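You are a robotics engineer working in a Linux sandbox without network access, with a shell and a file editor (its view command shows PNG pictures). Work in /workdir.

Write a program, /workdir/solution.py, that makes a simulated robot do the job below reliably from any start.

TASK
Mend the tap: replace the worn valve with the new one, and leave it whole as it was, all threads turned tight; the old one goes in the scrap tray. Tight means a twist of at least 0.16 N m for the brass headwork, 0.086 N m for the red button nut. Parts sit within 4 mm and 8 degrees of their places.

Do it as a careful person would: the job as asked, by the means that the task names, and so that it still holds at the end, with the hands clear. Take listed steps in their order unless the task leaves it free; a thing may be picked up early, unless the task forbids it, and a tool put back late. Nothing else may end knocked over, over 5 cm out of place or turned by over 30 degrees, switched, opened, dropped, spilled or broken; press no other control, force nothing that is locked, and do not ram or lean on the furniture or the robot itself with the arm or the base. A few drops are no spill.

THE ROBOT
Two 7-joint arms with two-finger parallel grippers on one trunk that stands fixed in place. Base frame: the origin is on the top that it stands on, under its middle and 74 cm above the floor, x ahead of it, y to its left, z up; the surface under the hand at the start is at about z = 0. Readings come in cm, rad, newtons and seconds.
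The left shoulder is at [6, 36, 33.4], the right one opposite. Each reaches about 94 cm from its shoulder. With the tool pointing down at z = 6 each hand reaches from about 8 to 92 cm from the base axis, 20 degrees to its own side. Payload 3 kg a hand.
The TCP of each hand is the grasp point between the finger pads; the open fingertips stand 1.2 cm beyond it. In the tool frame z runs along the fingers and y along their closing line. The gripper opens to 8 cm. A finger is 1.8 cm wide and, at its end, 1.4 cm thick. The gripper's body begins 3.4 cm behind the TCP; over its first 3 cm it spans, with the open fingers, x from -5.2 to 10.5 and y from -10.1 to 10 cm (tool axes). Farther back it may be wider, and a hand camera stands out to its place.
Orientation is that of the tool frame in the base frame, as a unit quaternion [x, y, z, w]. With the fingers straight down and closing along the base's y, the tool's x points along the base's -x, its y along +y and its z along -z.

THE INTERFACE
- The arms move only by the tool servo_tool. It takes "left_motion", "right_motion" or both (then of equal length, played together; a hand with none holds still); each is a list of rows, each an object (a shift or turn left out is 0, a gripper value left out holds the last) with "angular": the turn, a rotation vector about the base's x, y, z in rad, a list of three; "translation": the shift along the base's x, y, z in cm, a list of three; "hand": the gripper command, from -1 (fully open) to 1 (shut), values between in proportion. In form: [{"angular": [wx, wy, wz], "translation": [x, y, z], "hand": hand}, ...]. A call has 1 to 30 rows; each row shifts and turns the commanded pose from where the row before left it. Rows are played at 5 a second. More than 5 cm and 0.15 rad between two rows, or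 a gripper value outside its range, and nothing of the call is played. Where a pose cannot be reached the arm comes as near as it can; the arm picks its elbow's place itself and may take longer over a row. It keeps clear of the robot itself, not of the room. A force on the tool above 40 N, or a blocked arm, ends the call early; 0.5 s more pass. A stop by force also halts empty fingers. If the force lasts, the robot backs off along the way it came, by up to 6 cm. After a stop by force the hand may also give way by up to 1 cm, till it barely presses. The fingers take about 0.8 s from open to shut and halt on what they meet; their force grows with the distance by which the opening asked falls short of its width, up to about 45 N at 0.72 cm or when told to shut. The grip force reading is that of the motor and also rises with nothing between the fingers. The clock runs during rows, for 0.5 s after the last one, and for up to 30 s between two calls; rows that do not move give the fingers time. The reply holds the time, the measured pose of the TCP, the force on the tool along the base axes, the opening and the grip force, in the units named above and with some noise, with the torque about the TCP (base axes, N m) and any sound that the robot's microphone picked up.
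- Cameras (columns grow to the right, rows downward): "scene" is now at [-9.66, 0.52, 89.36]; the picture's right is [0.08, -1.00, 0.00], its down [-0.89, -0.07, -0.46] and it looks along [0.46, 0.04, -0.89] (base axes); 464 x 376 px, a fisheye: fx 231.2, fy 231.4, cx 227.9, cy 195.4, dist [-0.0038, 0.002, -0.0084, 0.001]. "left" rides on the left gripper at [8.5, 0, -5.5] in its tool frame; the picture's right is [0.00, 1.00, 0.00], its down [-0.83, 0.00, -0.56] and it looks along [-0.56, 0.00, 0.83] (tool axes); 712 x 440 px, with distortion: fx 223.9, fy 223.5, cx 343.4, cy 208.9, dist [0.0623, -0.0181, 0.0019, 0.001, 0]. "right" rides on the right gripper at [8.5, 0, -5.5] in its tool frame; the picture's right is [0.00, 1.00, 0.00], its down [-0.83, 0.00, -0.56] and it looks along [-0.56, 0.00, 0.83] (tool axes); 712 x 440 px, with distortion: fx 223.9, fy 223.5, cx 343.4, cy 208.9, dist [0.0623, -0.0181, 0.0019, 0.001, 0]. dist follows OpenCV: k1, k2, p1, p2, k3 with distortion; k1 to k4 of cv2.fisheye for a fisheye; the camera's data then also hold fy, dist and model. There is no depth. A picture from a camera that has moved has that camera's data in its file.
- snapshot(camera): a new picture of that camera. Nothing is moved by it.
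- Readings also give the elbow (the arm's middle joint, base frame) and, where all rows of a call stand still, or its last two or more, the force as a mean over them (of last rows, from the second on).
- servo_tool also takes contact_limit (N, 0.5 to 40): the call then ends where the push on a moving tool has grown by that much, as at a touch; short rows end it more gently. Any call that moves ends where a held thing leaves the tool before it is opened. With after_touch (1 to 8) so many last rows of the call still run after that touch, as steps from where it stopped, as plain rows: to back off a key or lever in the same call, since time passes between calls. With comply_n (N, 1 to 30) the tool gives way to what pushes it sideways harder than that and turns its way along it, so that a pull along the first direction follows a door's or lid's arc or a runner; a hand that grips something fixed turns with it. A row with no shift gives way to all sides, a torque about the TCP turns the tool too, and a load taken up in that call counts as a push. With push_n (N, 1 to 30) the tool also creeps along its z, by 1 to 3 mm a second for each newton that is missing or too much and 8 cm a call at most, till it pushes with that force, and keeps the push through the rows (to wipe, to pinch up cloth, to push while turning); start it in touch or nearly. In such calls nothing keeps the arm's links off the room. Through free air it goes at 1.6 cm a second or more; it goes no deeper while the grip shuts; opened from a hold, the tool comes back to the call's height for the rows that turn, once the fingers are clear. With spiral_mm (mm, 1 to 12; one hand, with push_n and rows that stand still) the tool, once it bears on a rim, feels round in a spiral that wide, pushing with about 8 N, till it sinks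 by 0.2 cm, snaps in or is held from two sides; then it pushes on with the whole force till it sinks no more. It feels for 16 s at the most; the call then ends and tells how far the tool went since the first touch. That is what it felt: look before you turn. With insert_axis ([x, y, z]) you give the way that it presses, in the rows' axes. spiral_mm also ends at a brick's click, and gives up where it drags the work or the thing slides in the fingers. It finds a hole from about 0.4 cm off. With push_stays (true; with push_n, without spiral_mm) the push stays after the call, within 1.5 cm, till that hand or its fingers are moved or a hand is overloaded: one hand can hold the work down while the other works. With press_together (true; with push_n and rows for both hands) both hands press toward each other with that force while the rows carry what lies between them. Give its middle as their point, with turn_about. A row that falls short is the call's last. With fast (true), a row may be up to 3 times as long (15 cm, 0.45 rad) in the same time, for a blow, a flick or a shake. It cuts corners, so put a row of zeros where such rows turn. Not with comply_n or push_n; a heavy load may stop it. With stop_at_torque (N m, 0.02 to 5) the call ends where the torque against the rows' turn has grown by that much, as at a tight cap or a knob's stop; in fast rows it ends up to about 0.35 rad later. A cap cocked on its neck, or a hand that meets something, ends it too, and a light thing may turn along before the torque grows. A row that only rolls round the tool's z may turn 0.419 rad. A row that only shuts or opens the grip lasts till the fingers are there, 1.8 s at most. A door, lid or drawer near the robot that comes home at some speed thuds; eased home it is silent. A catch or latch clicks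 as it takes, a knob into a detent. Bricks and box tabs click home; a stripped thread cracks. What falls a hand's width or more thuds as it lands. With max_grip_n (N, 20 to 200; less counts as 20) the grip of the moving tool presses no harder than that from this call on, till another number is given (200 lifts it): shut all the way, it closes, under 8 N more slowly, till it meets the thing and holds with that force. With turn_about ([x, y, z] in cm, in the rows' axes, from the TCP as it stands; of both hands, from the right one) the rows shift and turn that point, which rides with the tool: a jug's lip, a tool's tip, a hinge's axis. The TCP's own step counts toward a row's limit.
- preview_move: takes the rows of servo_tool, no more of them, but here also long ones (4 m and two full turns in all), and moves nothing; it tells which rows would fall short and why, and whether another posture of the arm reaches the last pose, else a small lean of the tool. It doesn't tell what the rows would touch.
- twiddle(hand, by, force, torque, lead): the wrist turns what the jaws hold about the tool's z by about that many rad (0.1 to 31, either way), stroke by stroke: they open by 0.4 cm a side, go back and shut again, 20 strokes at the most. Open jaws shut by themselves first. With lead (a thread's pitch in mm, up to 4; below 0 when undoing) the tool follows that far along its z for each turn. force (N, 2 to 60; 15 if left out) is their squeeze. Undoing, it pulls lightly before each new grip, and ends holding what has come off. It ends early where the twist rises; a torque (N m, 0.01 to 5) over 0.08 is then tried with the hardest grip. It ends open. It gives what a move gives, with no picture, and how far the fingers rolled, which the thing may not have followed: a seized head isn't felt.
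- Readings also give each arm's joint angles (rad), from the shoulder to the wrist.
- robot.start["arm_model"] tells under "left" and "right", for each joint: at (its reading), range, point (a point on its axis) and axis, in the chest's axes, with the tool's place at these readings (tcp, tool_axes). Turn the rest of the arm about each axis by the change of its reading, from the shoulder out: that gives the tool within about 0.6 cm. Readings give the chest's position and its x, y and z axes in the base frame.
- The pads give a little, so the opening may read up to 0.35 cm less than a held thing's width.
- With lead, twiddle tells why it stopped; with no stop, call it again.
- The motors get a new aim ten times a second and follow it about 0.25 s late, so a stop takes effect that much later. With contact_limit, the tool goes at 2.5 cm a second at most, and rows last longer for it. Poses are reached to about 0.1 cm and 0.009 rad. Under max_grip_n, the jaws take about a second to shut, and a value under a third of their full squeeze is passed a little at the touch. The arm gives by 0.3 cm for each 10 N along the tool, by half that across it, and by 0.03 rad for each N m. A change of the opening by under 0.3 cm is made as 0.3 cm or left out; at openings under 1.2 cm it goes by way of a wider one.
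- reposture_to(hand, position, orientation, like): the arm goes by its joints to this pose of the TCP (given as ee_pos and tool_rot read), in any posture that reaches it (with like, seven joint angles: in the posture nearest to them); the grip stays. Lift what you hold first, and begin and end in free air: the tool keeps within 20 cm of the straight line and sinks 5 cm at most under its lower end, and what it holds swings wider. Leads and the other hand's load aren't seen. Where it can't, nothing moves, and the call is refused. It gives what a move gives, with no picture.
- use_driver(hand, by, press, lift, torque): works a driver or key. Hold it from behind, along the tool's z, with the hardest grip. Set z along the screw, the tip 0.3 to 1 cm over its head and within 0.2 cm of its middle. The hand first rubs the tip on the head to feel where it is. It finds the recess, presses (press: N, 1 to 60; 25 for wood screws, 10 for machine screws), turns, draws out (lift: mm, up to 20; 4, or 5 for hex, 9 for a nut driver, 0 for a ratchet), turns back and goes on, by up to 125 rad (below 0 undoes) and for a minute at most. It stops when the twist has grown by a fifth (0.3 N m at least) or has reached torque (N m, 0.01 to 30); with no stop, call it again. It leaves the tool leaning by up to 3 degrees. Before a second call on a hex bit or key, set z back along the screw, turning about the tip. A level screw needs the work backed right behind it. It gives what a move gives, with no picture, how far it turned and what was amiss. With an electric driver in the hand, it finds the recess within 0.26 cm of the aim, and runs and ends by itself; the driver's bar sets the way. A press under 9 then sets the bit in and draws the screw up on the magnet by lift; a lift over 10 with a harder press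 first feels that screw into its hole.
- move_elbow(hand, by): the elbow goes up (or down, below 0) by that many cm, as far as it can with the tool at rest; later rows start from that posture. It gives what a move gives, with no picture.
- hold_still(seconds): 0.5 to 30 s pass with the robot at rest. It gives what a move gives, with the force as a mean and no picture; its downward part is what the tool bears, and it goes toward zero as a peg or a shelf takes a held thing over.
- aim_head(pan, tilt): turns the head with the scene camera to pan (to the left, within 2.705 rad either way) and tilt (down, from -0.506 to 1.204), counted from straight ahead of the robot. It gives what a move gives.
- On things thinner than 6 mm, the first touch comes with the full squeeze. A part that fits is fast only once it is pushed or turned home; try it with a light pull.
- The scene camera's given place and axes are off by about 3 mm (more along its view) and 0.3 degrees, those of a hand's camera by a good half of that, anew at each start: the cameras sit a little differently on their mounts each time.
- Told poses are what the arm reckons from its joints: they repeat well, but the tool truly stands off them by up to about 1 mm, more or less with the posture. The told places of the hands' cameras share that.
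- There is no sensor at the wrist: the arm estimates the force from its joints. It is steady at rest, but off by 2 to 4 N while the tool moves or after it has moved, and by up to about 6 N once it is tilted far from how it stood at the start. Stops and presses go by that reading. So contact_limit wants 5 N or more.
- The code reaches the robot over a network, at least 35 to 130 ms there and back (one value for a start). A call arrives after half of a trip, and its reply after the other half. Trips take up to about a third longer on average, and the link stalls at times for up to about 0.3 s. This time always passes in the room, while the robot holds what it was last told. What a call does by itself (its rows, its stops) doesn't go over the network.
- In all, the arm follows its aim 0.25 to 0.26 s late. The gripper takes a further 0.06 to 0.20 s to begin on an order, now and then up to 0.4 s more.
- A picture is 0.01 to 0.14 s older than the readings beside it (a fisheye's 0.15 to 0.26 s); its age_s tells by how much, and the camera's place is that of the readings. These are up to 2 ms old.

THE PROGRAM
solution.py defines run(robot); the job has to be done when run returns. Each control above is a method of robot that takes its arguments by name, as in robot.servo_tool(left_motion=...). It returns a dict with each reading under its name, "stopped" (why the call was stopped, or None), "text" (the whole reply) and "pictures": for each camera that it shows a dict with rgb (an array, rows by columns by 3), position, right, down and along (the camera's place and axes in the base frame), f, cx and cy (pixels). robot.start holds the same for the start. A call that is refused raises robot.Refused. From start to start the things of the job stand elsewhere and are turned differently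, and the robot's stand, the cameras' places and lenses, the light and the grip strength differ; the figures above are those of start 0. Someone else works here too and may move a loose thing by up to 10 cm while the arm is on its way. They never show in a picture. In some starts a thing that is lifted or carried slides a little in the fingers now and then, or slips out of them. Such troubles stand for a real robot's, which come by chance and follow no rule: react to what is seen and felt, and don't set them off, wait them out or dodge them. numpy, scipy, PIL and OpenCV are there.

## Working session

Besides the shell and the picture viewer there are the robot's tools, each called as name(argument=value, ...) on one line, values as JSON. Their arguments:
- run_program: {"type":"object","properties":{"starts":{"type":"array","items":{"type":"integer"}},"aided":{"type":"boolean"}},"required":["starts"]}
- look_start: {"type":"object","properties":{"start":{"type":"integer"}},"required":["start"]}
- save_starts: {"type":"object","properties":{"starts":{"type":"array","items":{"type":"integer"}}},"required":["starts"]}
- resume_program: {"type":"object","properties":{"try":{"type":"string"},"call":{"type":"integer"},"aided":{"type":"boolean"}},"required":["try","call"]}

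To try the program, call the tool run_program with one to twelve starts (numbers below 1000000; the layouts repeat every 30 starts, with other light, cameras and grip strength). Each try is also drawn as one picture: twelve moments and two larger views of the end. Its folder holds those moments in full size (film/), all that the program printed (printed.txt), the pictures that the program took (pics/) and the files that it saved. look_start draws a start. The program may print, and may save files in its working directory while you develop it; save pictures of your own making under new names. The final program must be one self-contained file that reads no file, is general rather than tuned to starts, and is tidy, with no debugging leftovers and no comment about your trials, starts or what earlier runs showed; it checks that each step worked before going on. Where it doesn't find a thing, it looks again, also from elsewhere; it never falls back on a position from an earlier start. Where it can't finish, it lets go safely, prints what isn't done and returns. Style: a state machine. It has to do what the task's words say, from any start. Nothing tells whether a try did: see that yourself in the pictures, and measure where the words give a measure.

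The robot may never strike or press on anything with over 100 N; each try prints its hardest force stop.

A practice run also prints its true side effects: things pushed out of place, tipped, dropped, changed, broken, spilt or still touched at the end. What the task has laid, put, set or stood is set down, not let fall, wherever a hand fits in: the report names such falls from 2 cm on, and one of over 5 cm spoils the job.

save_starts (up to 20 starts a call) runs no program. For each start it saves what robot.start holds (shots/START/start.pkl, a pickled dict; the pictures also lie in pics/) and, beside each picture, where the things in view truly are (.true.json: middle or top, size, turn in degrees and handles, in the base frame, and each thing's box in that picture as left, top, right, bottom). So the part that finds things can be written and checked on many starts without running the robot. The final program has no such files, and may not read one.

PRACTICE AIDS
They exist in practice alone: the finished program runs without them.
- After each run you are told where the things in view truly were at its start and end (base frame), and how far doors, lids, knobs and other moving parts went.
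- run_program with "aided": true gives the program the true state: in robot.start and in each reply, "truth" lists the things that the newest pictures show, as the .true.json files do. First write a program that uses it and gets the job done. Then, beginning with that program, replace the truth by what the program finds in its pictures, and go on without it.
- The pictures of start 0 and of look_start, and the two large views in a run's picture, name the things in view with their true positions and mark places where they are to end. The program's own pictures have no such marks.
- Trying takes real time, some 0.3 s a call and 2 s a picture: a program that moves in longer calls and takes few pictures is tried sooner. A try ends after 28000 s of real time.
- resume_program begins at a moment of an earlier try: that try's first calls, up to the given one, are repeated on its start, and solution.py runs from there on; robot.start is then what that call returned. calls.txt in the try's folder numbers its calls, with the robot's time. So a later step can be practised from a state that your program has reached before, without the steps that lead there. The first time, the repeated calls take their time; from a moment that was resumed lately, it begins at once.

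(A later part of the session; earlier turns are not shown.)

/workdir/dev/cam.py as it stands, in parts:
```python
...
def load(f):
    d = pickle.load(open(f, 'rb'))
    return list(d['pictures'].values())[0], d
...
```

```bash
cd /workdir; cut -c1-420 runs/017_start2/log.txt | head -32; tail -12 runs/017_start2/log.txt | cut -c1-200
```

```text
{'stopped': None, 'text': 'right hand would fall short: row 6, 7, 8 (row 6: the arm would meet the other arm; short by 0.9 cm and 0.0 rad; no clear posture reaches the last pose from here)', 'right hand would fall short': 'row 6, 7, 8 (row 6: the arm would meet the other arm; short by 0.9 cm and 0.0 rad; no clear posture reaches the last pose from here)', 'pictures': {}}
(22, 32) r 69.9   0  1  2  3  4  5  6  7  8  9 10
(22, 37) r 74.7  11 12 13 14 15 16 17 18 19 20 21
(22, 42) r 79.6  22 23 24 25 26 27 28 29 30 31 32
(27, 42) r 80.8  33 34 35 36  2  2  2 37 38 39 40
(32, 42) r 82.2  41 42 43 44 45 46  2  2  2 47 40
(27, 47) r 85.6  48 49 50 51 52 53  2 54 55 56 57
(19, 30) r 67.3  58 59 60 61 62 63 64 65 66 67 68
(24, -24) r 21.6  69 70 71 72 73 74 75 76 77  2 78
(25, -25) r 22.0  69 79 80 81 82 83 84 85 86  2  2
(22, -27) r 18.4  87 88 89 90 91 92 93 94 95  2 96
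(19, -20) r 20.6  97 98 98 99 100 101 102 103 104  2 105
0 right hand would fall short: row 6, 7, 8 (row 6: the arm would meet the other arm; short by 0.9 cm and 0.0 rad; no clear posture reaches the last pose from here)
1 right hand would fall short: row 6, 7, 8 (row 6: the arm would meet the other arm; short by 1.7 cm and 0.052 rad; no clear posture reaches the last pose from here; it does with the tool turned by [-0.017, 0.524, 0.0] rad about the base axes)
2 every row is in reach
3 right hand would fall short: row 7, 8 (row 7: the arm would meet the other arm; short by 5.1 cm and 0.0 rad; no clear posture reaches the last pose from here)
4 right hand would fall short: row 7, 8 (row 7: the arm would meet the other arm; short by 4.9 cm and 0.0 rad; no clear posture reaches the last pose from here)
5 right hand would fall short: row 7, 8 (row 7: the arm would meet the other arm; short by 4.8 cm and 0.0 rad; no clear posture reaches the last pose from here)
6 right hand would fall short: row 7, 8 (row 7: the arm would meet the other arm; short by 4.5 cm and 0.0 rad; no clear posture reaches the last pose from here; it does with the tool turned by [0.105, 0.436, 0.279] rad about the base axes)
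7 right hand would fall short: row 7, 8 (row 7: the arm would meet the other arm; short by 6.1 cm and 0.0 rad; no clear posture reaches the last pose from here)
8 right hand would fall short: row 6, 7, 8 (row 6: the arm would meet the other arm; short by 1.7 cm and 0.157 rad; no clear posture reaches the last pose from here)
9 right hand would fall short: row 6, 7, 8 (row 6: the arm would meet the other arm; short by 0.8 cm and 0.017 rad; no clear posture reaches the last pose from here)
10 right hand would fall short: row 7, 8 (row 7: the arm would meet the other arm; short by 7.1 cm and 0.0 rad; no clear posture reaches the last pose from here)
11 right hand would fall short: row 6, 7, 8 (row 6: the arm would meet the other arm; short by 4.3 cm and 0.017 rad; no clear posture reaches the last pose from here)
12 right hand would fall short: row 6, 7, 8 (row 6: the arm would meet the other arm; short by 5.3 cm and 0.157 rad; no clear posture reaches the last pose from here)
13 right hand would fall short: row 6, 7, 8 (row 6: the arm would meet the other arm; short by 4.2 cm and 0.209 rad; another posture of the arm reaches the last pose)
14 right hand would fall short: row 6, 7, 8 (row 6: the arm would meet the other arm; short by 3.2 cm and 0.279 rad; no clear posture reaches the last pose from here)
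15 right hand would fall short: row 6, 7, 8 (row 6: the arm would meet the other arm; short by 2.0 cm and 0.017 rad; no clear posture reaches the last pose from here)
16 right hand would fall short: row 6, 7, 8 (row 6: the arm would meet the other arm; short by 2.3 cm and 0.192 rad; no clear posture reaches the last pose from here)
17 right hand would fall short: row 6, 7, 8 (row 6: the arm would meet the other arm; short by 3.1 cm and 0.262 rad; no clear posture reaches the last pose from here)
18 right hand would fall short: row 6, 7, 8 (row 6: the arm would meet the other arm; short by 4.1 cm and 0.052 rad; no clear posture reaches the last pose from here)
19 right hand would fall short: row 6, 7, 8 (row 6: the arm would meet the other arm; short by 4.8 cm and 0.349 rad; no clear posture reaches the last pose from here)
103 right hand would fall short: row 4, 5, 6, 7, 8 (row 4: joint 2, 4 at its end (1 is at the shoulder); short by 0.9 cm and 0.035 rad; no clear posture reaches the last pose from here; it does with t
104 right hand would fall short: row 5, 6, 7, 8 (row 5: the arm would meet the robot's body; short by 3.0 cm and 0.297 rad; another posture of the arm reaches the last pose)
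105 right hand would fall short: row 7, 8 (row 7: the arm would meet the robot's body; short by 4.2 cm and 0.0 rad; another posture of the arm reaches the last pose)
free roll t 16.3 p [28.02, 0.03, 24.97] yaw 4.404 F [0.2, -0.8, -1.9] T [-0.03, -0.02, -0.01] w 7.99 gf 0.0
   | 
STOPPED stopped in row 2 (right hand): the torque grew by the amount asked; the commanded pose is 
free roll t 17.3 p [28.04, 0.03, 24.96] yaw 4.166 F [0.1, -2.2, -1.0] T [0.15, 0.04, 0.0] w 7.99 gf 0.0
   | stopped in row 2 (right hand): the torque grew by the amount asked; the commanded pose is now the measured one
free roll t 18.1 p [28.03, 0.03, 24.96] yaw 4.404 F [0.3, -1.4, -0.6] T [0.15, -0.02, 0.02] w 7.99 gf 0.0
   | 
free roll t 21.3 p [28.07, -0.0, 24.95] yaw -0.614 F [0.8, -1.3, -0.6] T [0.18, 0.08, -0.05] w 7.99 gf 0.1
   | 
```

```bash
cd /workdir; ls; ls dev runs; cat dev/lib1.py; cat dev/cam.py; cat dev/mk.sh; cat dev/mont.py
```

```text
__pycache__
dev
pics
runs
shots
solution.py
start0
dev:
cam.py
e1.py
e10.py
e11.py
e12.py
e13.py
e14.py
e2.py
e3.py
e4.py
e5.py
e6.py
e7.py
e8.py
e9.py
lib0.py
lib1.py
mk.sh
mont.py

runs:
003_start0
004_start0
005_start0
006_start0
007_start0
008_start0
008_start3
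009_start0
010_start0
011_start0
012_start0
013_start0
014_start0
015_start0
016_start0
017_start2
import numpy as np, cv2, json, pickle, math
from scipy.spatial.transform import Rotation as Rot
LOG = open('log.txt', 'w')
def log(*a):
    print(*a, file=LOG); LOG.flush()

def down(yaw):
    return Rot.from_euler('z', yaw) * Rot.from_quat([0, 1, 0, 0])

class Dev:
    def __init__(s, robot, h='right'):
        s.r = robot; s.truth = {}; s.h = h
        s.note(robot.start)
        if 'right_ee_pos' not in robot.start: s.note(robot.hold_still(seconds=0.5))
        s.sync()
    def sync(s):
        s.p = s.pos(); s.y = s.yaw()
    def note(s, rep):
        if 'right_ee_pos' in rep: s.last = rep
        for t in rep.get('truth', []) or []:
            s.truth[t['name']] = t
        return rep
    def pos(s): return np.array(s.last[s.h + '_ee_pos'], float)
    def rot(s): return Rot.from_quat(s.last[s.h + '_tool_rot'])
    def bearing(s, p=None):
        p = s.pos() if p is None else p
        return math.atan2(p[1] - (36 if s.h == 'left' else -36), p[0] - 6)
    def yaw(s):
        x = s.rot().as_matrix()[:, 0]
        y = math.atan2(-x[1], -x[0])
        sg = 1 if s.h == 'left' else -1
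        ref = s.bearing() + sg * s.last[s.h + '_joint angles'][6]
        return ref + (y - ref + math.pi) % (2 * math.pi) - math.pi
    def servo(s, rows, **k):
        rep = None
        for i in range(0, len(rows), 30):
            rep = s.note(s.r.servo_tool(**{s.h + '_motion': rows[i:i + 30]}, **k))
            if rep['stopped']:
                log('STOPPED', rep['stopped'][:90]); break
        return rep
    def to(s, p=None, y=None, step=4.0, astep=None, hand=None, **k):
        p = s.p.copy() if p is None else np.array(p, float)
        y = s.y if y is None else y
        d = p - s.p; dy = y - s.y
        if astep is None: astep = 0.4 if np.linalg.norm(d[:2]) < 1e-6 and abs(d[2]) < 0.3 else 0.14
        n = max(1, int(math.ceil(max(np.linalg.norm(d) / step, abs(dy) / astep))))
        rows = [dict(translation=(d / n).tolist(), angular=[0, 0, dy / n]) for _ in range(n)]
        if hand is not None:
            for r in rows: r['hand'] = float(1 - hand / 4)
        rep = s.servo(rows, **k)
        if rep['stopped']:
            if np.linalg.norm(d) > 1e-6:
                u = d / np.linalg.norm(d); f = np.clip((s.pos() - s.p) @ u / np.linalg.norm(d), 0, 1)
                s.p = s.p + f * d
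            if abs(dy) > 1e-6: s.y = s.yaw()
        else:
            s.p = p; s.y = y
        return rep
    def z(s, z, **k): return s.to([s.p[0], s.p[1], z], **k)
    def grip(s, w, **k):
        return s.servo([dict(hand=float(1 - w / 4.0))], **k)
    def twiddle(s, **k):
        rep = s.note(s.r.twiddle(hand=s.h, **k)); s.p[2] = s.pos()[2]; s.y = s.yaw()
        s.show('twiddle'); s.extra(); return rep
    def snap(s, tag=None, c=None):
        c = c or s.h
        rep = s.note(s.r.snapshot(camera=c))
        if tag:
            pickle.dump({**s.last, **rep}, open(tag + '.pkl', 'wb'))
        return rep['pictures'][c]
    def show(s, tag=''):
        l = s.last; h = s.h
        log(tag, 't', l['t'], 'p', l[h + '_ee_pos'], 'yaw %.3f' % s.yaw(), 'F', l[h + '_wrist_force'], 'T', l[h + '_ft_torque'], 'w', l[h + '_grip_width'], 'gf', l[h + '_grip_force'])
    def extra(s):
        log('   |', ' | '.join(ln for ln in s.last['text'].split('\n') if not ln.startswith(('left', 'right', 'chest', 'head ', 't:'))))
    def tr(s, *names):
        for k, t in s.truth.items():
            if k in ('orange t-shirt', 'white washing tub', 'tap leaflet'): continue
            if names and not any(n in k for n in names): continue
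            log('   T', k, t.get('centre'), t.get('size'), t.get('yaw'), t.get('tilt'), t.get('foot_top_z'))
import numpy as np, cv2, pickle
from PIL import Image
def load(f):
    d = pickle.load(open(f, 'rb'))
    return list(d['pictures'].values())[0], d
def proj(pic, P):
    P = np.asarray(P, float) - pic['position']
    x, y, z = P @ pic['right'], P @ pic['down'], P @ pic['along']
    k = pic['dist']
    if pic['model'] == 'fisheye':
        r = np.hypot(x, y); t = np.arctan2(r, z)
        td = t * (1 + k[0] * t**2 + k[1] * t**4 + k[2] * t**6 + k[3] * t**8)
        a, b = x * td / r, y * td / r
    else:
        x, y = x / z, y / z; r2 = x * x + y * y
        g = 1 + k[0] * r2 + k[1] * r2**2 + k[4] * r2**3
        a = x * g + 2 * k[2] * x * y + k[3] * (r2 + 2 * x * x); b = y * g + k[2] * (r2 + 2 * y * y) + 2 * k[3] * x * y
    return np.stack([pic['cx'] + pic['f'] * a, pic['cy'] + pic['fy'] * b], -1)
def side(pic, c, zs, w=3.0, res=100, front=0.0):
    """picture resampled on the vertical plane through c that faces the camera"""
    n = np.array(pic['position'][:2]) - c[:2]; n /= np.linalg.norm(n); t = np.array([-n[1], n[0]])
    u = np.arange(-w, w, 1 / res); z = np.arange(zs[1], zs[0], -1 / res)
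    U, Z = np.meshgrid(u, z)
    P = np.stack([c[0] + U * t[0] + front * n[0], c[1] + U * t[1] + front * n[1], Z], -1)
    uv = proj(pic, P).astype(np.float32)
    im = cv2.remap(pic['rgb'], uv[..., 0], uv[..., 1], cv2.INTER_CUBIC)
    im = np.clip((im / 255.) ** 0.6 * 255, 0, 255).astype(np.uint8)
    for zz in np.arange(np.ceil(zs[0] * 2) / 2, zs[1], 0.5):
        r = int((zs[1] - zz) * res); cv2.line(im, (0, r), (20, r), (255, 255, 0)); cv2.putText(im, '%.1f' % zz, (22, r + 4), 0, 0.4, (255, 255, 0))
        for uu in np.arange(-w + .5, w, .5): cv2.circle(im, (int((uu + w) * res), r), 1, (0, 255, 255), -1)
    return im
#!/bin/bash
cd /workdir/dev; cat "$@" > ../solution.py; python3 -m py_compile ../solution.py
import sys, pickle, numpy as np, cv2
from PIL import Image
# usage: mont.py out cols x0 y0 x1 y1 scale files...
out=sys.argv[1]; cols=int(sys.argv[2]); x0,y0,x1,y1=map(int,sys.argv[3:7]); sc=float(sys.argv[7])
ims=[]
for f in sys.argv[8:]:
    if f.endswith('.pkl'):
        d=pickle.load(open(f,'rb')); im=list(d['pictures'].values())[0]['rgb']
    else: im=np.array(Image.open(f).convert('RGB'))
    im=cv2.resize(np.ascontiguousarray(im[y0:y1,x0:x1]),None,fx=sc,fy=sc,interpolation=cv2.INTER_CUBIC)
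    cv2.putText(im,f.split('/')[-1][:-4],(3,14),0,0.5,(255,255,0),1)
    ims.append(im)
H=max(i.shape[0] for i in ims); W=max(i.shape[1] for i in ims)
ims=[np.pad(i,((0,H-i.shape[0]),(0,W-i.shape[1]),(0,0))) for i in ims]
while len(ims)%cols: ims.append(ims[0]*0)
Image.fromarray(np.vstack([np.hstack(ims[i:i+cols]) for i in range(0,len(ims),cols)])).save(out)
```

```bash
cd /workdir; cat runs/017_start2/log.txt | cut -c1-220 | head -120
```

```text
{'stopped': None, 'text': 'right hand would fall short: row 6, 7, 8 (row 6: the arm would meet the other arm; short by 0.9 cm and 0.0 rad; no clear posture reaches the last pose from here)', 'right hand would fall short'
(22, 32) r 69.9   0  1  2  3  4  5  6  7  8  9 10
(22, 37) r 74.7  11 12 13 14 15 16 17 18 19 20 21
(22, 42) r 79.6  22 23 24 25 26 27 28 29 30 31 32
(27, 42) r 80.8  33 34 35 36  2  2  2 37 38 39 40
(32, 42) r 82.2  41 42 43 44 45 46  2  2  2 47 40
(27, 47) r 85.6  48 49 50 51 52 53  2 54 55 56 57
(19, 30) r 67.3  58 59 60 61 62 63 64 65 66 67 68
(24, -24) r 21.6  69 70 71 72 73 74 75 76 77  2 78
(25, -25) r 22.0  69 79 80 81 82 83 84 85 86  2  2
(22, -27) r 18.4  87 88 89 90 91 92 93 94 95  2 96
(19, -20) r 20.6  97 98 98 99 100 101 102 103 104  2 105
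0 right hand would fall short: row 6, 7, 8 (row 6: the arm would meet the other arm; short by 0.9 cm and 0.0 rad; no clear posture reaches the last pose from here)
1 right hand would fall short: row 6, 7, 8 (row 6: the arm would meet the other arm; short by 1.7 cm and 0.052 rad; no clear posture reaches the last pose from here; it does with the tool turned by [-0.017, 0.524, 0.0] r
2 every row is in reach
3 right hand would fall short: row 7, 8 (row 7: the arm would meet the other arm; short by 5.1 cm and 0.0 rad; no clear posture reaches the last pose from here)
4 right hand would fall short: row 7, 8 (row 7: the arm would meet the other arm; short by 4.9 cm and 0.0 rad; no clear posture reaches the last pose from here)
5 right hand would fall short: row 7, 8 (row 7: the arm would meet the other arm; short by 4.8 cm and 0.0 rad; no clear posture reaches the last pose from here)
6 right hand would fall short: row 7, 8 (row 7: the arm would meet the other arm; short by 4.5 cm and 0.0 rad; no clear posture reaches the last pose from here; it does with the tool turned by [0.105, 0.436, 0.279] rad a
7 right hand would fall short: row 7, 8 (row 7: the arm would meet the other arm; short by 6.1 cm and 0.0 rad; no clear posture reaches the last pose from here)
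8 right hand would fall short: row 6, 7, 8 (row 6: the arm would meet the other arm; short by 1.7 cm and 0.157 rad; no clear posture reaches the last pose from here)
9 right hand would fall short: row 6, 7, 8 (row 6: the arm would meet the other arm; short by 0.8 cm and 0.017 rad; no clear posture reaches the last pose from here)
10 right hand would fall short: row 7, 8 (row 7: the arm would meet the other arm; short by 7.1 cm and 0.0 rad; no clear posture reaches the last pose from here)
11 right hand would fall short: row 6, 7, 8 (row 6: the arm would meet the other arm; short by 4.3 cm and 0.017 rad; no clear posture reaches the last pose from here)
12 right hand would fall short: row 6, 7, 8 (row 6: the arm would meet the other arm; short by 5.3 cm and 0.157 rad; no clear posture reaches the last pose from here)
13 right hand would fall short: row 6, 7, 8 (row 6: the arm would meet the other arm; short by 4.2 cm and 0.209 rad; another posture of the arm reaches the last pose)
14 right hand would fall short: row 6, 7, 8 (row 6: the arm would meet the other arm; short by 3.2 cm and 0.279 rad; no clear posture reaches the last pose from here)
15 right hand would fall short: row 6, 7, 8 (row 6: the arm would meet the other arm; short by 2.0 cm and 0.017 rad; no clear posture reaches the last pose from here)
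16 right hand would fall short: row 6, 7, 8 (row 6: the arm would meet the other arm; short by 2.3 cm and 0.192 rad; no clear posture reaches the last pose from here)
17 right hand would fall short: row 6, 7, 8 (row 6: the arm would meet the other arm; short by 3.1 cm and 0.262 rad; no clear posture reaches the last pose from here)
18 right hand would fall short: row 6, 7, 8 (row 6: the arm would meet the other arm; short by 4.1 cm and 0.052 rad; no clear posture reaches the last pose from here)
19 right hand would fall short: row 6, 7, 8 (row 6: the arm would meet the other arm; short by 4.8 cm and 0.349 rad; no clear posture reaches the last pose from here)
20 right hand would fall short: row 6, 7, 8 (row 6: the arm is stretched; short by 3.2 cm and 0.035 rad; no clear posture reaches the last pose from here)
21 right hand would fall short: row 5, 6, 7, 8 (row 5: the arm would meet the other arm; short by 1.1 cm and 0.087 rad; no clear posture reaches the last pose from here)
22 right hand would fall short: row 5, 6, 7, 8 (row 5: the arm would meet the other arm; short by 2.2 cm and 0.017 rad; no clear posture reaches the last pose from here)
23 right hand would fall short: row 5, 6, 7, 8 (row 5: the arm would meet the other arm; short by 2.2 cm and 0.052 rad; no clear posture reaches the last pose from here)
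24 right hand would fall short: row 5, 6, 7, 8 (row 5: the arm would meet the other arm; short by 1.2 cm and 0.052 rad; no clear posture reaches the last pose from here; it does with the tool turned by [0.524, 0.017, 0.0
25 right hand would fall short: row 6, 7, 8 (row 6: the arm would meet the other arm; short by 7.1 cm and 0.541 rad; no clear posture reaches the last pose from here)
26 right hand would fall short: row 6, 7, 8 (row 6: the arm would meet the other arm; short by 6.0 cm and 0.052 rad; no clear posture reaches the last pose from here)
27 right hand would fall short: row 6, 7, 8 (row 6: the arm would meet the other arm; short by 7.2 cm and 0.559 rad; no clear posture reaches the last pose from here)
28 right hand would fall short: row 5, 6, 7, 8 (row 5: the arm would meet the other arm; short by 0.6 cm and 0.052 rad; no clear posture reaches the last pose from here)
29 right hand would fall short: row 5, 6, 7, 8 (row 5: the arm would meet the other arm; short by 1.2 cm and 0.017 rad; no clear posture reaches the last pose from here; it does with the tool turned by [0.279, 0.419, 0.1
30 right hand would fall short: row 5, 6, 7, 8 (row 5: the arm would meet the other arm; short by 5.2 cm and 0.332 rad; no clear posture reaches the last pose from here)
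31 right hand would fall short: row 6, 7, 8 (row 6: the arm is stretched; short by 7.2 cm and 0.07 rad; no clear posture reaches the last pose from here)
32 right hand would fall short: row 5, 6, 7, 8 (row 5: the arm would meet the other arm; short by 5.3 cm and 0.401 rad; no clear posture reaches the last pose from here)
33 right hand would fall short: row 5, 6, 7, 8 (row 5: the arm would meet the other arm; short by 0.7 cm and 0.0 rad; no clear posture reaches the last pose from here; it does with the tool turned by [0.506, -0.14, 0.0] 
34 right hand would fall short: row 5, 6, 7, 8 (row 5: the arm would meet the other arm; short by 0.6 cm and 0.017 rad; no clear posture reaches the last pose from here; it does with the tool turned by [0.524, 0.0, 0.0] 
35 right hand would fall short: row 5, 6, 7, 8 (row 5: the arm would meet the other arm; short by 0.9 cm and 0.035 rad; no clear posture reaches the last pose from here; it does with the tool turned by [0.524, -0.017, 0.
36 right hand would fall short: row 5, 6, 7, 8 (row 5: the arm would meet the other arm; short by 0.9 cm and 0.07 rad; no clear posture reaches the last pose from here; it does with the tool turned by [0.506, -0.14, 0.0]
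37 right hand would fall short: row 6 (row 6: the arm would meet the other arm; short by 3.6 cm and 0.035 rad; another posture of the arm reaches the last pose)
38 right hand would fall short: row 6 (row 6: the arm would meet the other arm; short by 5.9 cm and 0.384 rad; another posture of the arm reaches the last pose)
39 right hand would fall short: row 4, 5, 6, 7, 8 (row 4: the arm would meet the other arm; short by 2.1 cm and 0.017 rad; no clear posture reaches the last pose from here)
40 right hand would fall short: row 5, 6, 7, 8 (row 5: the arm would meet the other arm; short by 6.0 cm and 0.454 rad; no clear posture reaches the last pose from here)
41 right hand would fall short: row 5, 6, 7, 8 (row 5: the arm would meet the other arm; short by 4.5 cm and 0.0 rad; no clear posture reaches the last pose from here; it does with the tool turned by [0.489, -0.157, 0.0]
42 right hand would fall short: row 5, 6, 7, 8 (row 5: the arm would meet the other arm; short by 4.5 cm and 0.122 rad; no clear posture reaches the last pose from here; it does with the tool turned by [0.524, -0.035, 0.
43 right hand would fall short: row 5, 6, 7, 8 (row 5: the arm would meet the other arm; short by 4.5 cm and 0.192 rad; no clear posture reaches the last pose from here; it does with the tool turned by [0.524, -0.052, 0.
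44 right hand would fall short: row 5, 6, 7, 8 (row 5: the arm would meet the other arm; short by 4.5 cm and 0.332 rad; no clear posture reaches the last pose from here)
45 right hand would fall short: row 6, 7 (row 6: the arm would meet the other arm; short by 4.8 cm and 0.017 rad; another posture of the arm reaches the last pose)
46 right hand would fall short: row 6, 7 (row 6: the arm would meet the other arm; short by 3.9 cm and 0.279 rad; another posture of the arm reaches the last pose)
47 right hand would fall short: row 4, 5, 6, 7, 8 (row 4: the arm would meet the other arm; short by 2.8 cm and 0.035 rad; no clear posture reaches the last pose from here)
48 right hand would fall short: row 5, 6, 7, 8 (row 5: the arm would meet the other arm; short by 5.2 cm and 0.017 rad; no clear posture reaches the last pose from here)
49 right hand would fall short: row 5, 6, 7, 8 (row 5: the arm would meet the other arm; short by 5.2 cm and 0.14 rad; no clear posture reaches the last pose from here)
50 right hand would fall short: row 5, 6, 7, 8 (row 5: the arm would meet the other arm; short by 5.4 cm and 0.209 rad; no clear posture reaches the last pose from here)
51 right hand would fall short: row 5, 6, 7, 8 (row 5: the arm would meet the other arm; short by 5.5 cm and 0.384 rad; no clear posture reaches the last pose from here)
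52 right hand would fall short: row 6, 8 (row 6: the arm would meet the other arm; short by 2.0 cm and 0.017 rad; no clear posture reaches the last pose from here)
53 right hand would fall short: row 8 (row 8: the arm would meet the other arm; short by 2.1 cm and 0.0 rad; no clear posture reaches the last pose from here)
54 right hand would fall short: row 6, 7, 8 (row 6: the arm would meet the other arm; short by 6.8 cm and 0.052 rad; no clear posture reaches the last pose from here)
55 right hand would fall short: row 5, 6, 7, 8 (row 5: the arm would meet the other arm; short by 6.0 cm and 0.349 rad; no clear posture reaches the last pose from here)
56 right hand would fall short: row 4, 5, 6, 7, 8 (row 4: the arm would meet the other arm; short by 4.7 cm and 0.035 rad; no clear posture reaches the last pose from here)
57 right hand would fall short: row 4, 5, 6, 7, 8 (row 4: the arm would meet the other arm; short by 1.4 cm and 0.087 rad; no clear posture reaches the last pose from here)
58 right hand would fall short: row 5, 6, 7, 8 (row 5: the arm would meet the other arm; short by 0.8 cm and 0.0 rad; no clear posture reaches the last pose from here)
59 right hand would fall short: row 6, 7, 8 (row 6: the arm would meet the other arm; short by 1.8 cm and 0.07 rad; no clear posture reaches the last pose from here)
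60 right hand would fall short: row 7, 8 (row 7: the arm would meet the other arm; short by 6.0 cm and 0.0 rad; no clear posture reaches the last pose from here; it does with the tool turned by [0.524, 0.017, 0.0] rad ab
61 right hand would fall short: row 6, 7, 8 (row 6: the arm would meet the other arm; short by 4.7 cm and 0.489 rad; no clear posture reaches the last pose from here)
62 right hand would fall short: row 6, 7, 8 (row 6: the arm would meet the other arm; short by 4.2 cm and 0.052 rad; no clear posture reaches the last pose from here)
63 right hand would fall short: row 5, 6, 7, 8 (row 5: the arm would meet the other arm; short by 1.7 cm and 0.175 rad; no clear posture reaches the last pose from here)
64 right hand would fall short: row 5, 6, 7, 8 (row 5: the arm would meet the other arm; short by 2.6 cm and 0.262 rad; no clear posture reaches the last pose from here)
65 right hand would fall short: row 5, 6, 7, 8 (row 5: the arm would meet the other arm; short by 1.1 cm and 0.017 rad; no clear posture reaches the last pose from here)
66 right hand would fall short: row 5, 6, 7, 8 (row 5: the arm would meet the other arm; short by 0.9 cm and 0.087 rad; no clear posture reaches the last pose from here)
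67 right hand would fall short: row 6, 7, 8 (row 6: the arm would meet the other arm; short by 4.5 cm and 0.052 rad; no clear posture reaches the last pose from here)
68 right hand would fall short: row 6, 7, 8 (row 6: the arm would meet the other arm; short by 2.7 cm and 0.279 rad; no clear posture reaches the last pose from here)
69 right hand would fall short: row 6, 7, 8 (row 6: joint 2, 4 at its end (1 is at the shoulder); short by 4.3 cm and 0.105 rad; another posture of the arm reaches the last pose)
70 right hand would fall short: row 6, 7, 8 (row 6: joint 2, 4 at its end (1 is at the shoulder); short by 4.3 cm and 0.314 rad; another posture of the arm reaches the last pose)
71 right hand would fall short: row 6, 7, 8 (row 6: joint 2, 4 at its end (1 is at the shoulder); short by 4.3 cm and 0.209 rad; another posture of the arm reaches the last pose)
72 right hand would fall short: row 6, 7, 8 (row 6: joint 2, 4 at its end (1 is at the shoulder); short by 4.3 cm and 0.419 rad; another posture of the arm reaches the last pose)
73 right hand would fall short: row 4, 5, 6, 7, 8 (row 4: joint 2, 4 at its end (1 is at the shoulder); short by 1.0 cm and 0.017 rad; no clear posture reaches the last pose from here; it does with the tool turned by [-0
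74 right hand would fall short: row 5, 6, 7, 8 (row 5: joint 2, 4 at its end (1 is at the shoulder); short by 3.5 cm and 0.332 rad; another posture of the arm reaches the last pose)
75 right hand would fall short: row 4, 5, 6, 7, 8 (row 4: the arm would meet the robot's body; short by 0.5 cm and 0.052 rad; no clear posture reaches the last pose from here; it does with the tool turned by [-0.227, 0.0
76 right hand would fall short: row 4, 5, 6, 7, 8 (row 4: joint 2, 4 at its end (1 is at the shoulder); short by 0.9 cm and 0.035 rad; no clear posture reaches the last pose from here; it does with the tool turned by [-0
77 right hand would fall short: row 5, 6, 7, 8 (row 5: joint 4 at its end (1 is at the shoulder); short by 3.0 cm and 0.227 rad; another posture of the arm reaches the last pose)
78 right hand would fall short: row 7, 8 (row 7: the arm would meet the robot's body; short by 0.5 cm and 0.0 rad; another posture of the arm reaches the last pose)
79 right hand would fall short: row 6, 7, 8 (row 6: joint 2, 4 at its end (1 is at the shoulder); short by 4.3 cm and 0.332 rad; another posture of the arm reaches the last pose)
80 right hand would fall short: row 6, 7, 8 (row 6: joint 2, 4 at its end (1 is at the shoulder); short by 4.3 cm and 0.175 rad; another posture of the arm reaches the last pose)
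81 right hand would fall short: row 6, 7, 8 (row 6: joint 2, 4 at its end (1 is at the shoulder); short by 4.3 cm and 0.401 rad; another posture of the arm reaches the last pose)
82 right hand would fall short: row 4, 5, 6, 7, 8 (row 4: joint 4 at its end (1 is at the shoulder); short by 1.5 cm and 0.035 rad; no clear posture reaches the last pose from here; it does with the tool turned by [-0.14
83 right hand would fall short: row 5, 6, 7, 8 (row 5: the arm would meet the robot's body; short by 4.2 cm and 0.401 rad; another posture of the arm reaches the last pose)
84 right hand would fall short: row 4, 5, 6, 7, 8 (row 4: the arm would meet the robot's body; short by 0.5 cm and 0.052 rad; no clear posture reaches the last pose from here; it does with the tool turned by [0.192, 0.10
85 right hand would fall short: row 4, 5, 6, 7, 8 (row 4: joint 2, 4 at its end (1 is at the shoulder); short by 0.9 cm and 0.035 rad; no clear posture reaches the last pose from here; it does with the tool turned by [-0
86 right hand would fall short: row 5, 6, 7, 8 (row 5: the arm would meet the robot's body; short by 3.0 cm and 0.227 rad; another posture of the arm reaches the last pose)
87 right hand would fall short: row 5, 6, 7, 8 (row 5: joint 2, 4 at its end (1 is at the shoulder); short by 3.4 cm and 0.087 rad; no clear posture reaches the last pose from here; it does with the tool turned by [-0.50
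88 right hand would fall short: row 5, 6, 7, 8 (row 5: joint 2, 4 at its end (1 is at the shoulder); short by 3.3 cm and 0.209 rad; no clear posture reaches the last pose from here; it does with the tool turned by [-0.36
89 right hand would fall short: row 5, 6, 7, 8 (row 5: joint 2, 4 at its end (1 is at the shoulder); short by 3.4 cm and 0.122 rad; no clear posture reaches the last pose from here; it does with the tool turned by [-0.34
90 right hand would fall short: row 5, 6, 7, 8 (row 5: joint 2, 4 at its end (1 is at the shoulder); short by 3.3 cm and 0.279 rad; another posture of the arm reaches the last pose)
91 right hand would fall short: row 4, 5, 6, 7, 8 (row 4: joint 4 at its end (1 is at the shoulder); short by 3.1 cm and 0.087 rad; no clear posture reaches the last pose from here)
92 right hand would fall short: row 4, 5, 6, 7, 8 (row 4: the arm would meet the robot's body; short by 1.3 cm and 0.105 rad; no clear posture reaches the last pose from here; it does with the tool turned by [0.227, 0.12
93 right hand would fall short: row 4, 5, 6, 7, 8 (row 4: the arm would meet the robot's body; short by 1.7 cm and 0.14 rad; no clear posture reaches the last pose from here; it does with the tool turned by [-0.454, 0.17
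94 right hand would fall short: row 4, 5, 6, 7, 8 (row 4: joint 4 at its end (1 is at the shoulder); short by 3.1 cm and 0.122 rad; no clear posture reaches the last pose from here; it does with the tool turned by [-0.48
95 right hand would fall short: row 5, 6, 7, 8 (row 5: the arm would meet the robot's body; short by 4.7 cm and 0.314 rad; no clear posture reaches the last pose from here; it does with the tool turned by [-0.157, 0.192,
96 right hand would fall short: row 6, 7, 8 (row 6: the arm would meet the robot's body; short by 1.6 cm and 0.14 rad; another posture of the arm reaches the last pose)
97 right hand would fall short: row 5, 6, 7, 8 (row 5: joint 2, 4 at its end (1 is at the shoulder); short by 0.5 cm and 0.0 rad; no clear posture reaches the last pose from here; it does with the tool turned by [-0.209,
98 right hand would fall short: row 5, 6, 7, 8 (row 5: joint 2, 4 at its end (1 is at the shoulder); short by 0.5 cm and 0.017 rad; another posture of the arm reaches the last pose)
99 right hand would fall short: row 5, 6, 7, 8 (row 5: joint 2, 4 at its end (1 is at the shoulder); short by 0.5 cm and 0.052 rad; another posture of the arm reaches the last pose)
100 right hand would fall short: row 4, 5, 6, 7, 8 (row 4: joint 4 at its end (1 is at the shoulder); short by 1.3 cm and 0.017 rad; no clear posture reaches the last pose from here; it does with the tool turned by [-0.5
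101 right hand would fall short: row 5, 6, 7, 8 (row 5: the arm would meet the robot's body; short by 3.8 cm and 0.471 rad; no clear posture reaches the last pose from here; it does with the tool turned by [0.157, 0.192,
102 right hand would fall short: row 4, 5, 6, 7, 8 (row 4: the arm would meet the robot's body; short by 0.7 cm and 0.087 rad; no clear posture reaches the last pose from here; it does with the tool turned by [-0.244, 0.
103 right hand would fall short: row 4, 5, 6, 7, 8 (row 4: joint 2, 4 at its end (1 is at the shoulder); short by 0.9 cm and 0.035 rad; no clear posture reaches the last pose from here; it does with the tool turned by [-
104 right hand would fall short: row 5, 6, 7, 8 (row 5: the arm would meet the robot's body; short by 3.0 cm and 0.297 rad; another posture of the arm reaches the last pose)
105 right hand would fall short: row 7, 8 (row 7: the arm would meet the robot's body; short by 4.2 cm and 0.0 rad; another posture of the arm reaches the last pose)
free roll t 16.3 p [28.02, 0.03, 24.97] yaw 4.404 F [0.2, -0.8, -1.9] T [-0.03, -0.02, -0.01] w 7.99 gf 0.0
   | 
```

View /workdir/start0/pics/000_scene.png

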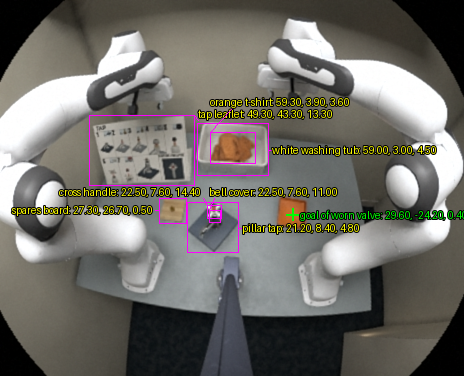

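```bash
cd /workdir; python3 - <<'E'
import json,glob,pickle,numpy as np
for s in range(30):
    T={}
    for f in glob.glob(f'shots/{s}/pics/*.true.json'):
        d=json.load(open(f))
        L=d if isinstance(d,list) else d.get('things',d)
        for t in L: T[t['name']]=t
    def c(n):
        t=T.get(n); 
        if not t: return '      -       '
        p=t.get('centre') or t.get('top'); return '%5.1f %5.1f y%4s'%(p[0],p[1],t.get('yaw'))
    print(s,'|',c('red button nut'),'|',c('pillar tap'),'|',c('new valve'),'|',c('spares board'),'|',c('scrap tray'),'|',c('white washing tub'),'|',c('tap leaflet'))
E
```

```text
0 |       -        |  21.2   8.4 y-124.0 |  27.3  26.7 y-92.0 |  27.3  26.7 y-92.0 |       -        |  59.0   3.0 y-90.0 |  49.3  43.3 y-84.0
1 |       -        |  20.0  13.1 y-103.0 |       -        |  22.0  37.0 y-90.0 |  24.5 -15.2 y-86.0 |  54.0  13.0 y-90.0 |  42.0  52.0 y-90.0
2 |       -        |  23.0   9.9 y-115.0 |  27.0  42.0 y-90.0 |  27.0  42.0 y-90.0 |  31.6 -13.3 y-73.0 |  59.0  18.0 y-90.0 |  49.2  55.8 y-92.0
3 |  25.5  15.9 y-17.0 |  25.1  14.5 y-17.0 |  27.7  30.8 y120.0 |  32.0  37.0 y-90.0 |       -        |  64.0  13.0 y-90.0 |  53.5  50.9 y-90.0
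4 |  30.8  14.6 y-113.0 |  29.4  15.2 y-113.0 |       -        |  22.7  35.0 y-89.0 |       -        |  54.0  13.0 y-90.0 |  43.1  52.2 y-87.0
5 |       -        |  22.3  16.1 y-70.0 |  22.0  37.0 y-90.0 |       -        |       -        |  54.0  13.0 y-90.0 |  43.4  51.0 y-89.0
6 |       -        |  17.2  16.4 y-108.0 |  22.0  32.0 y-90.0 |  22.0  32.0 y-90.0 |       -        |  54.0   8.0 y-90.0 |  43.8  48.4 y-86.0
7 |       -        |  21.9  17.0 y-138.0 |  22.4  36.5 y-86.0 |  22.4  36.5 y-86.0 |       -        |  54.0  13.0 y-90.0 |  42.1  54.0 y-90.0
8 |       -        |  26.3  15.8 y-54.0 |  27.0  42.0 y-90.0 |  27.0  42.0 y-90.0 |  28.1 -14.1 y-78.0 |  59.0  18.0 y-90.0 |  49.3  58.7 y-89.0
9 |       -        |  20.2  15.2 y-172.0 |  22.0  37.0 y-90.0 |  22.0  37.0 y-90.0 |       -        |  54.0  13.0 y-90.0 |  44.2  51.3 y-92.0
10 |  33.9   6.1 y-110.0 |  32.5   6.6 y-110.0 |  32.0  32.0 y-90.0 |  32.0  32.0 y-90.0 |  35.6 -20.7 y-81.0 |  64.0   8.0 y-90.0 |  53.8  47.0 y-90.0
11 |       -        |  25.5  23.6 y-119.0 |  27.5  41.2 y-92.0 |  27.5  41.2 y-92.0 |       -        |  59.0  18.0 y-90.0 |  49.1  56.9 y-86.0
12 |       -        |  18.8   9.5 y-70.0 |       -        |       -        |       -        |       -        |  44.2  53.4 y-87.0
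13 |  21.2  18.4 y-66.0 |  19.9  17.8 y-66.0 |  27.0  37.0 y-90.0 |  27.0  37.0 y-90.0 |       -        |  59.0  13.0 y-90.0 |  48.9  52.7 y-85.0
14 |  29.3  20.8 y-66.0 |  27.9  20.2 y-66.0 |       -        |  22.0  42.0 y-90.0 |       -        |  54.0  18.0 y-90.0 |  42.5  58.7 y-91.0
15 |       -        |  22.4  13.6 y-131.0 |  32.0  37.0 y-90.0 |  32.0  37.0 y-90.0 |  34.3 -15.4 y-117.0 |  64.0  13.0 y-90.0 |  53.8  53.3 y-91.0
16 |       -        |  17.2   7.3 y-74.0 |       -        |       -        |       -        |  54.0   3.0 y-90.0 |  42.5  43.6 y-90.0
17 |  33.1  15.3 y-87.0 |  31.6  15.3 y-87.0 |  22.0  32.0 y-90.0 |  22.0  32.0 y-90.0 |       -        |  54.0   8.0 y-90.0 |  43.8  47.9 y-90.0
18 |       -        |  18.2   9.6 y-112.0 |       -        |       -        |       -        |  54.0   8.0 y-90.0 |  43.4  47.7 y-90.0
19 |       -        |  20.4   2.8 y-48.0 |       -        |       -        |  30.0 -21.4 y-113.0 |  59.0   8.0 y-90.0 |  47.5  46.1 y-90.0
20 |       -        |  22.7  12.1 y-126.0 |       -        |       -        |       -        |  54.0  13.0 y-90.0 |  43.3  53.4 y-88.0
21 |       -        |  22.7   7.3 y-128.0 |       -        |       -        |  31.1 -16.5 y-95.0 |  59.0  13.0 y-90.0 |  47.0  52.0 y-90.0
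22 |       -        |  21.8  10.9 y-61.0 |       -        |       -        |       -        |  54.0  18.0 y-90.0 |  44.3  58.3 y-87.0
23 |  20.7  -6.0 y-71.0 |  19.3  -6.5 y-71.0 |       -        |       -        |  21.8 -27.6 y-86.0 |  49.0   3.0 y-90.0 |       -       
24 |       -        |  31.7   6.6 y-46.0 |       -        |  27.0  32.3 y-89.0 |  29.1 -21.6 y-97.0 |  59.0   8.0 y-90.0 |  47.9  48.2 y-89.0
25 |       -        |  17.9   5.2 y-120.0 |       -        |       -        |       -        |  59.0   3.0 y-90.0 |  48.2  44.1 y-89.0
26 |  31.2   9.5 y-123.0 |  29.9  10.3 y-123.0 |  32.3  40.4 y-90.0 |  32.3  40.4 y-90.0 |  34.9  -9.7 y-67.0 |  64.0  18.0 y-90.0 |  53.8  58.5 y-89.0
27 |       -        |  29.0   9.0 y-53.0 |       -        |       -        |  28.7 -12.0 y-65.0 |  59.0  18.0 y-90.0 |  49.3  58.9 y-88.0
28 |       -        |  22.4  21.1 y-69.0 |  32.0  37.0 y-90.0 |  32.0  37.0 y-90.0 |       -        |  64.0  13.0 y-90.0 |  54.2  52.2 y-94.0
29 |  36.4  15.8 y-59.0 |  35.1  15.0 y-59.0 |  27.3  35.5 y-96.0 |  27.3  35.5 y-96.0 |       -        |  59.0  13.0 y-90.0 |  47.7  52.0 y-92.0
```

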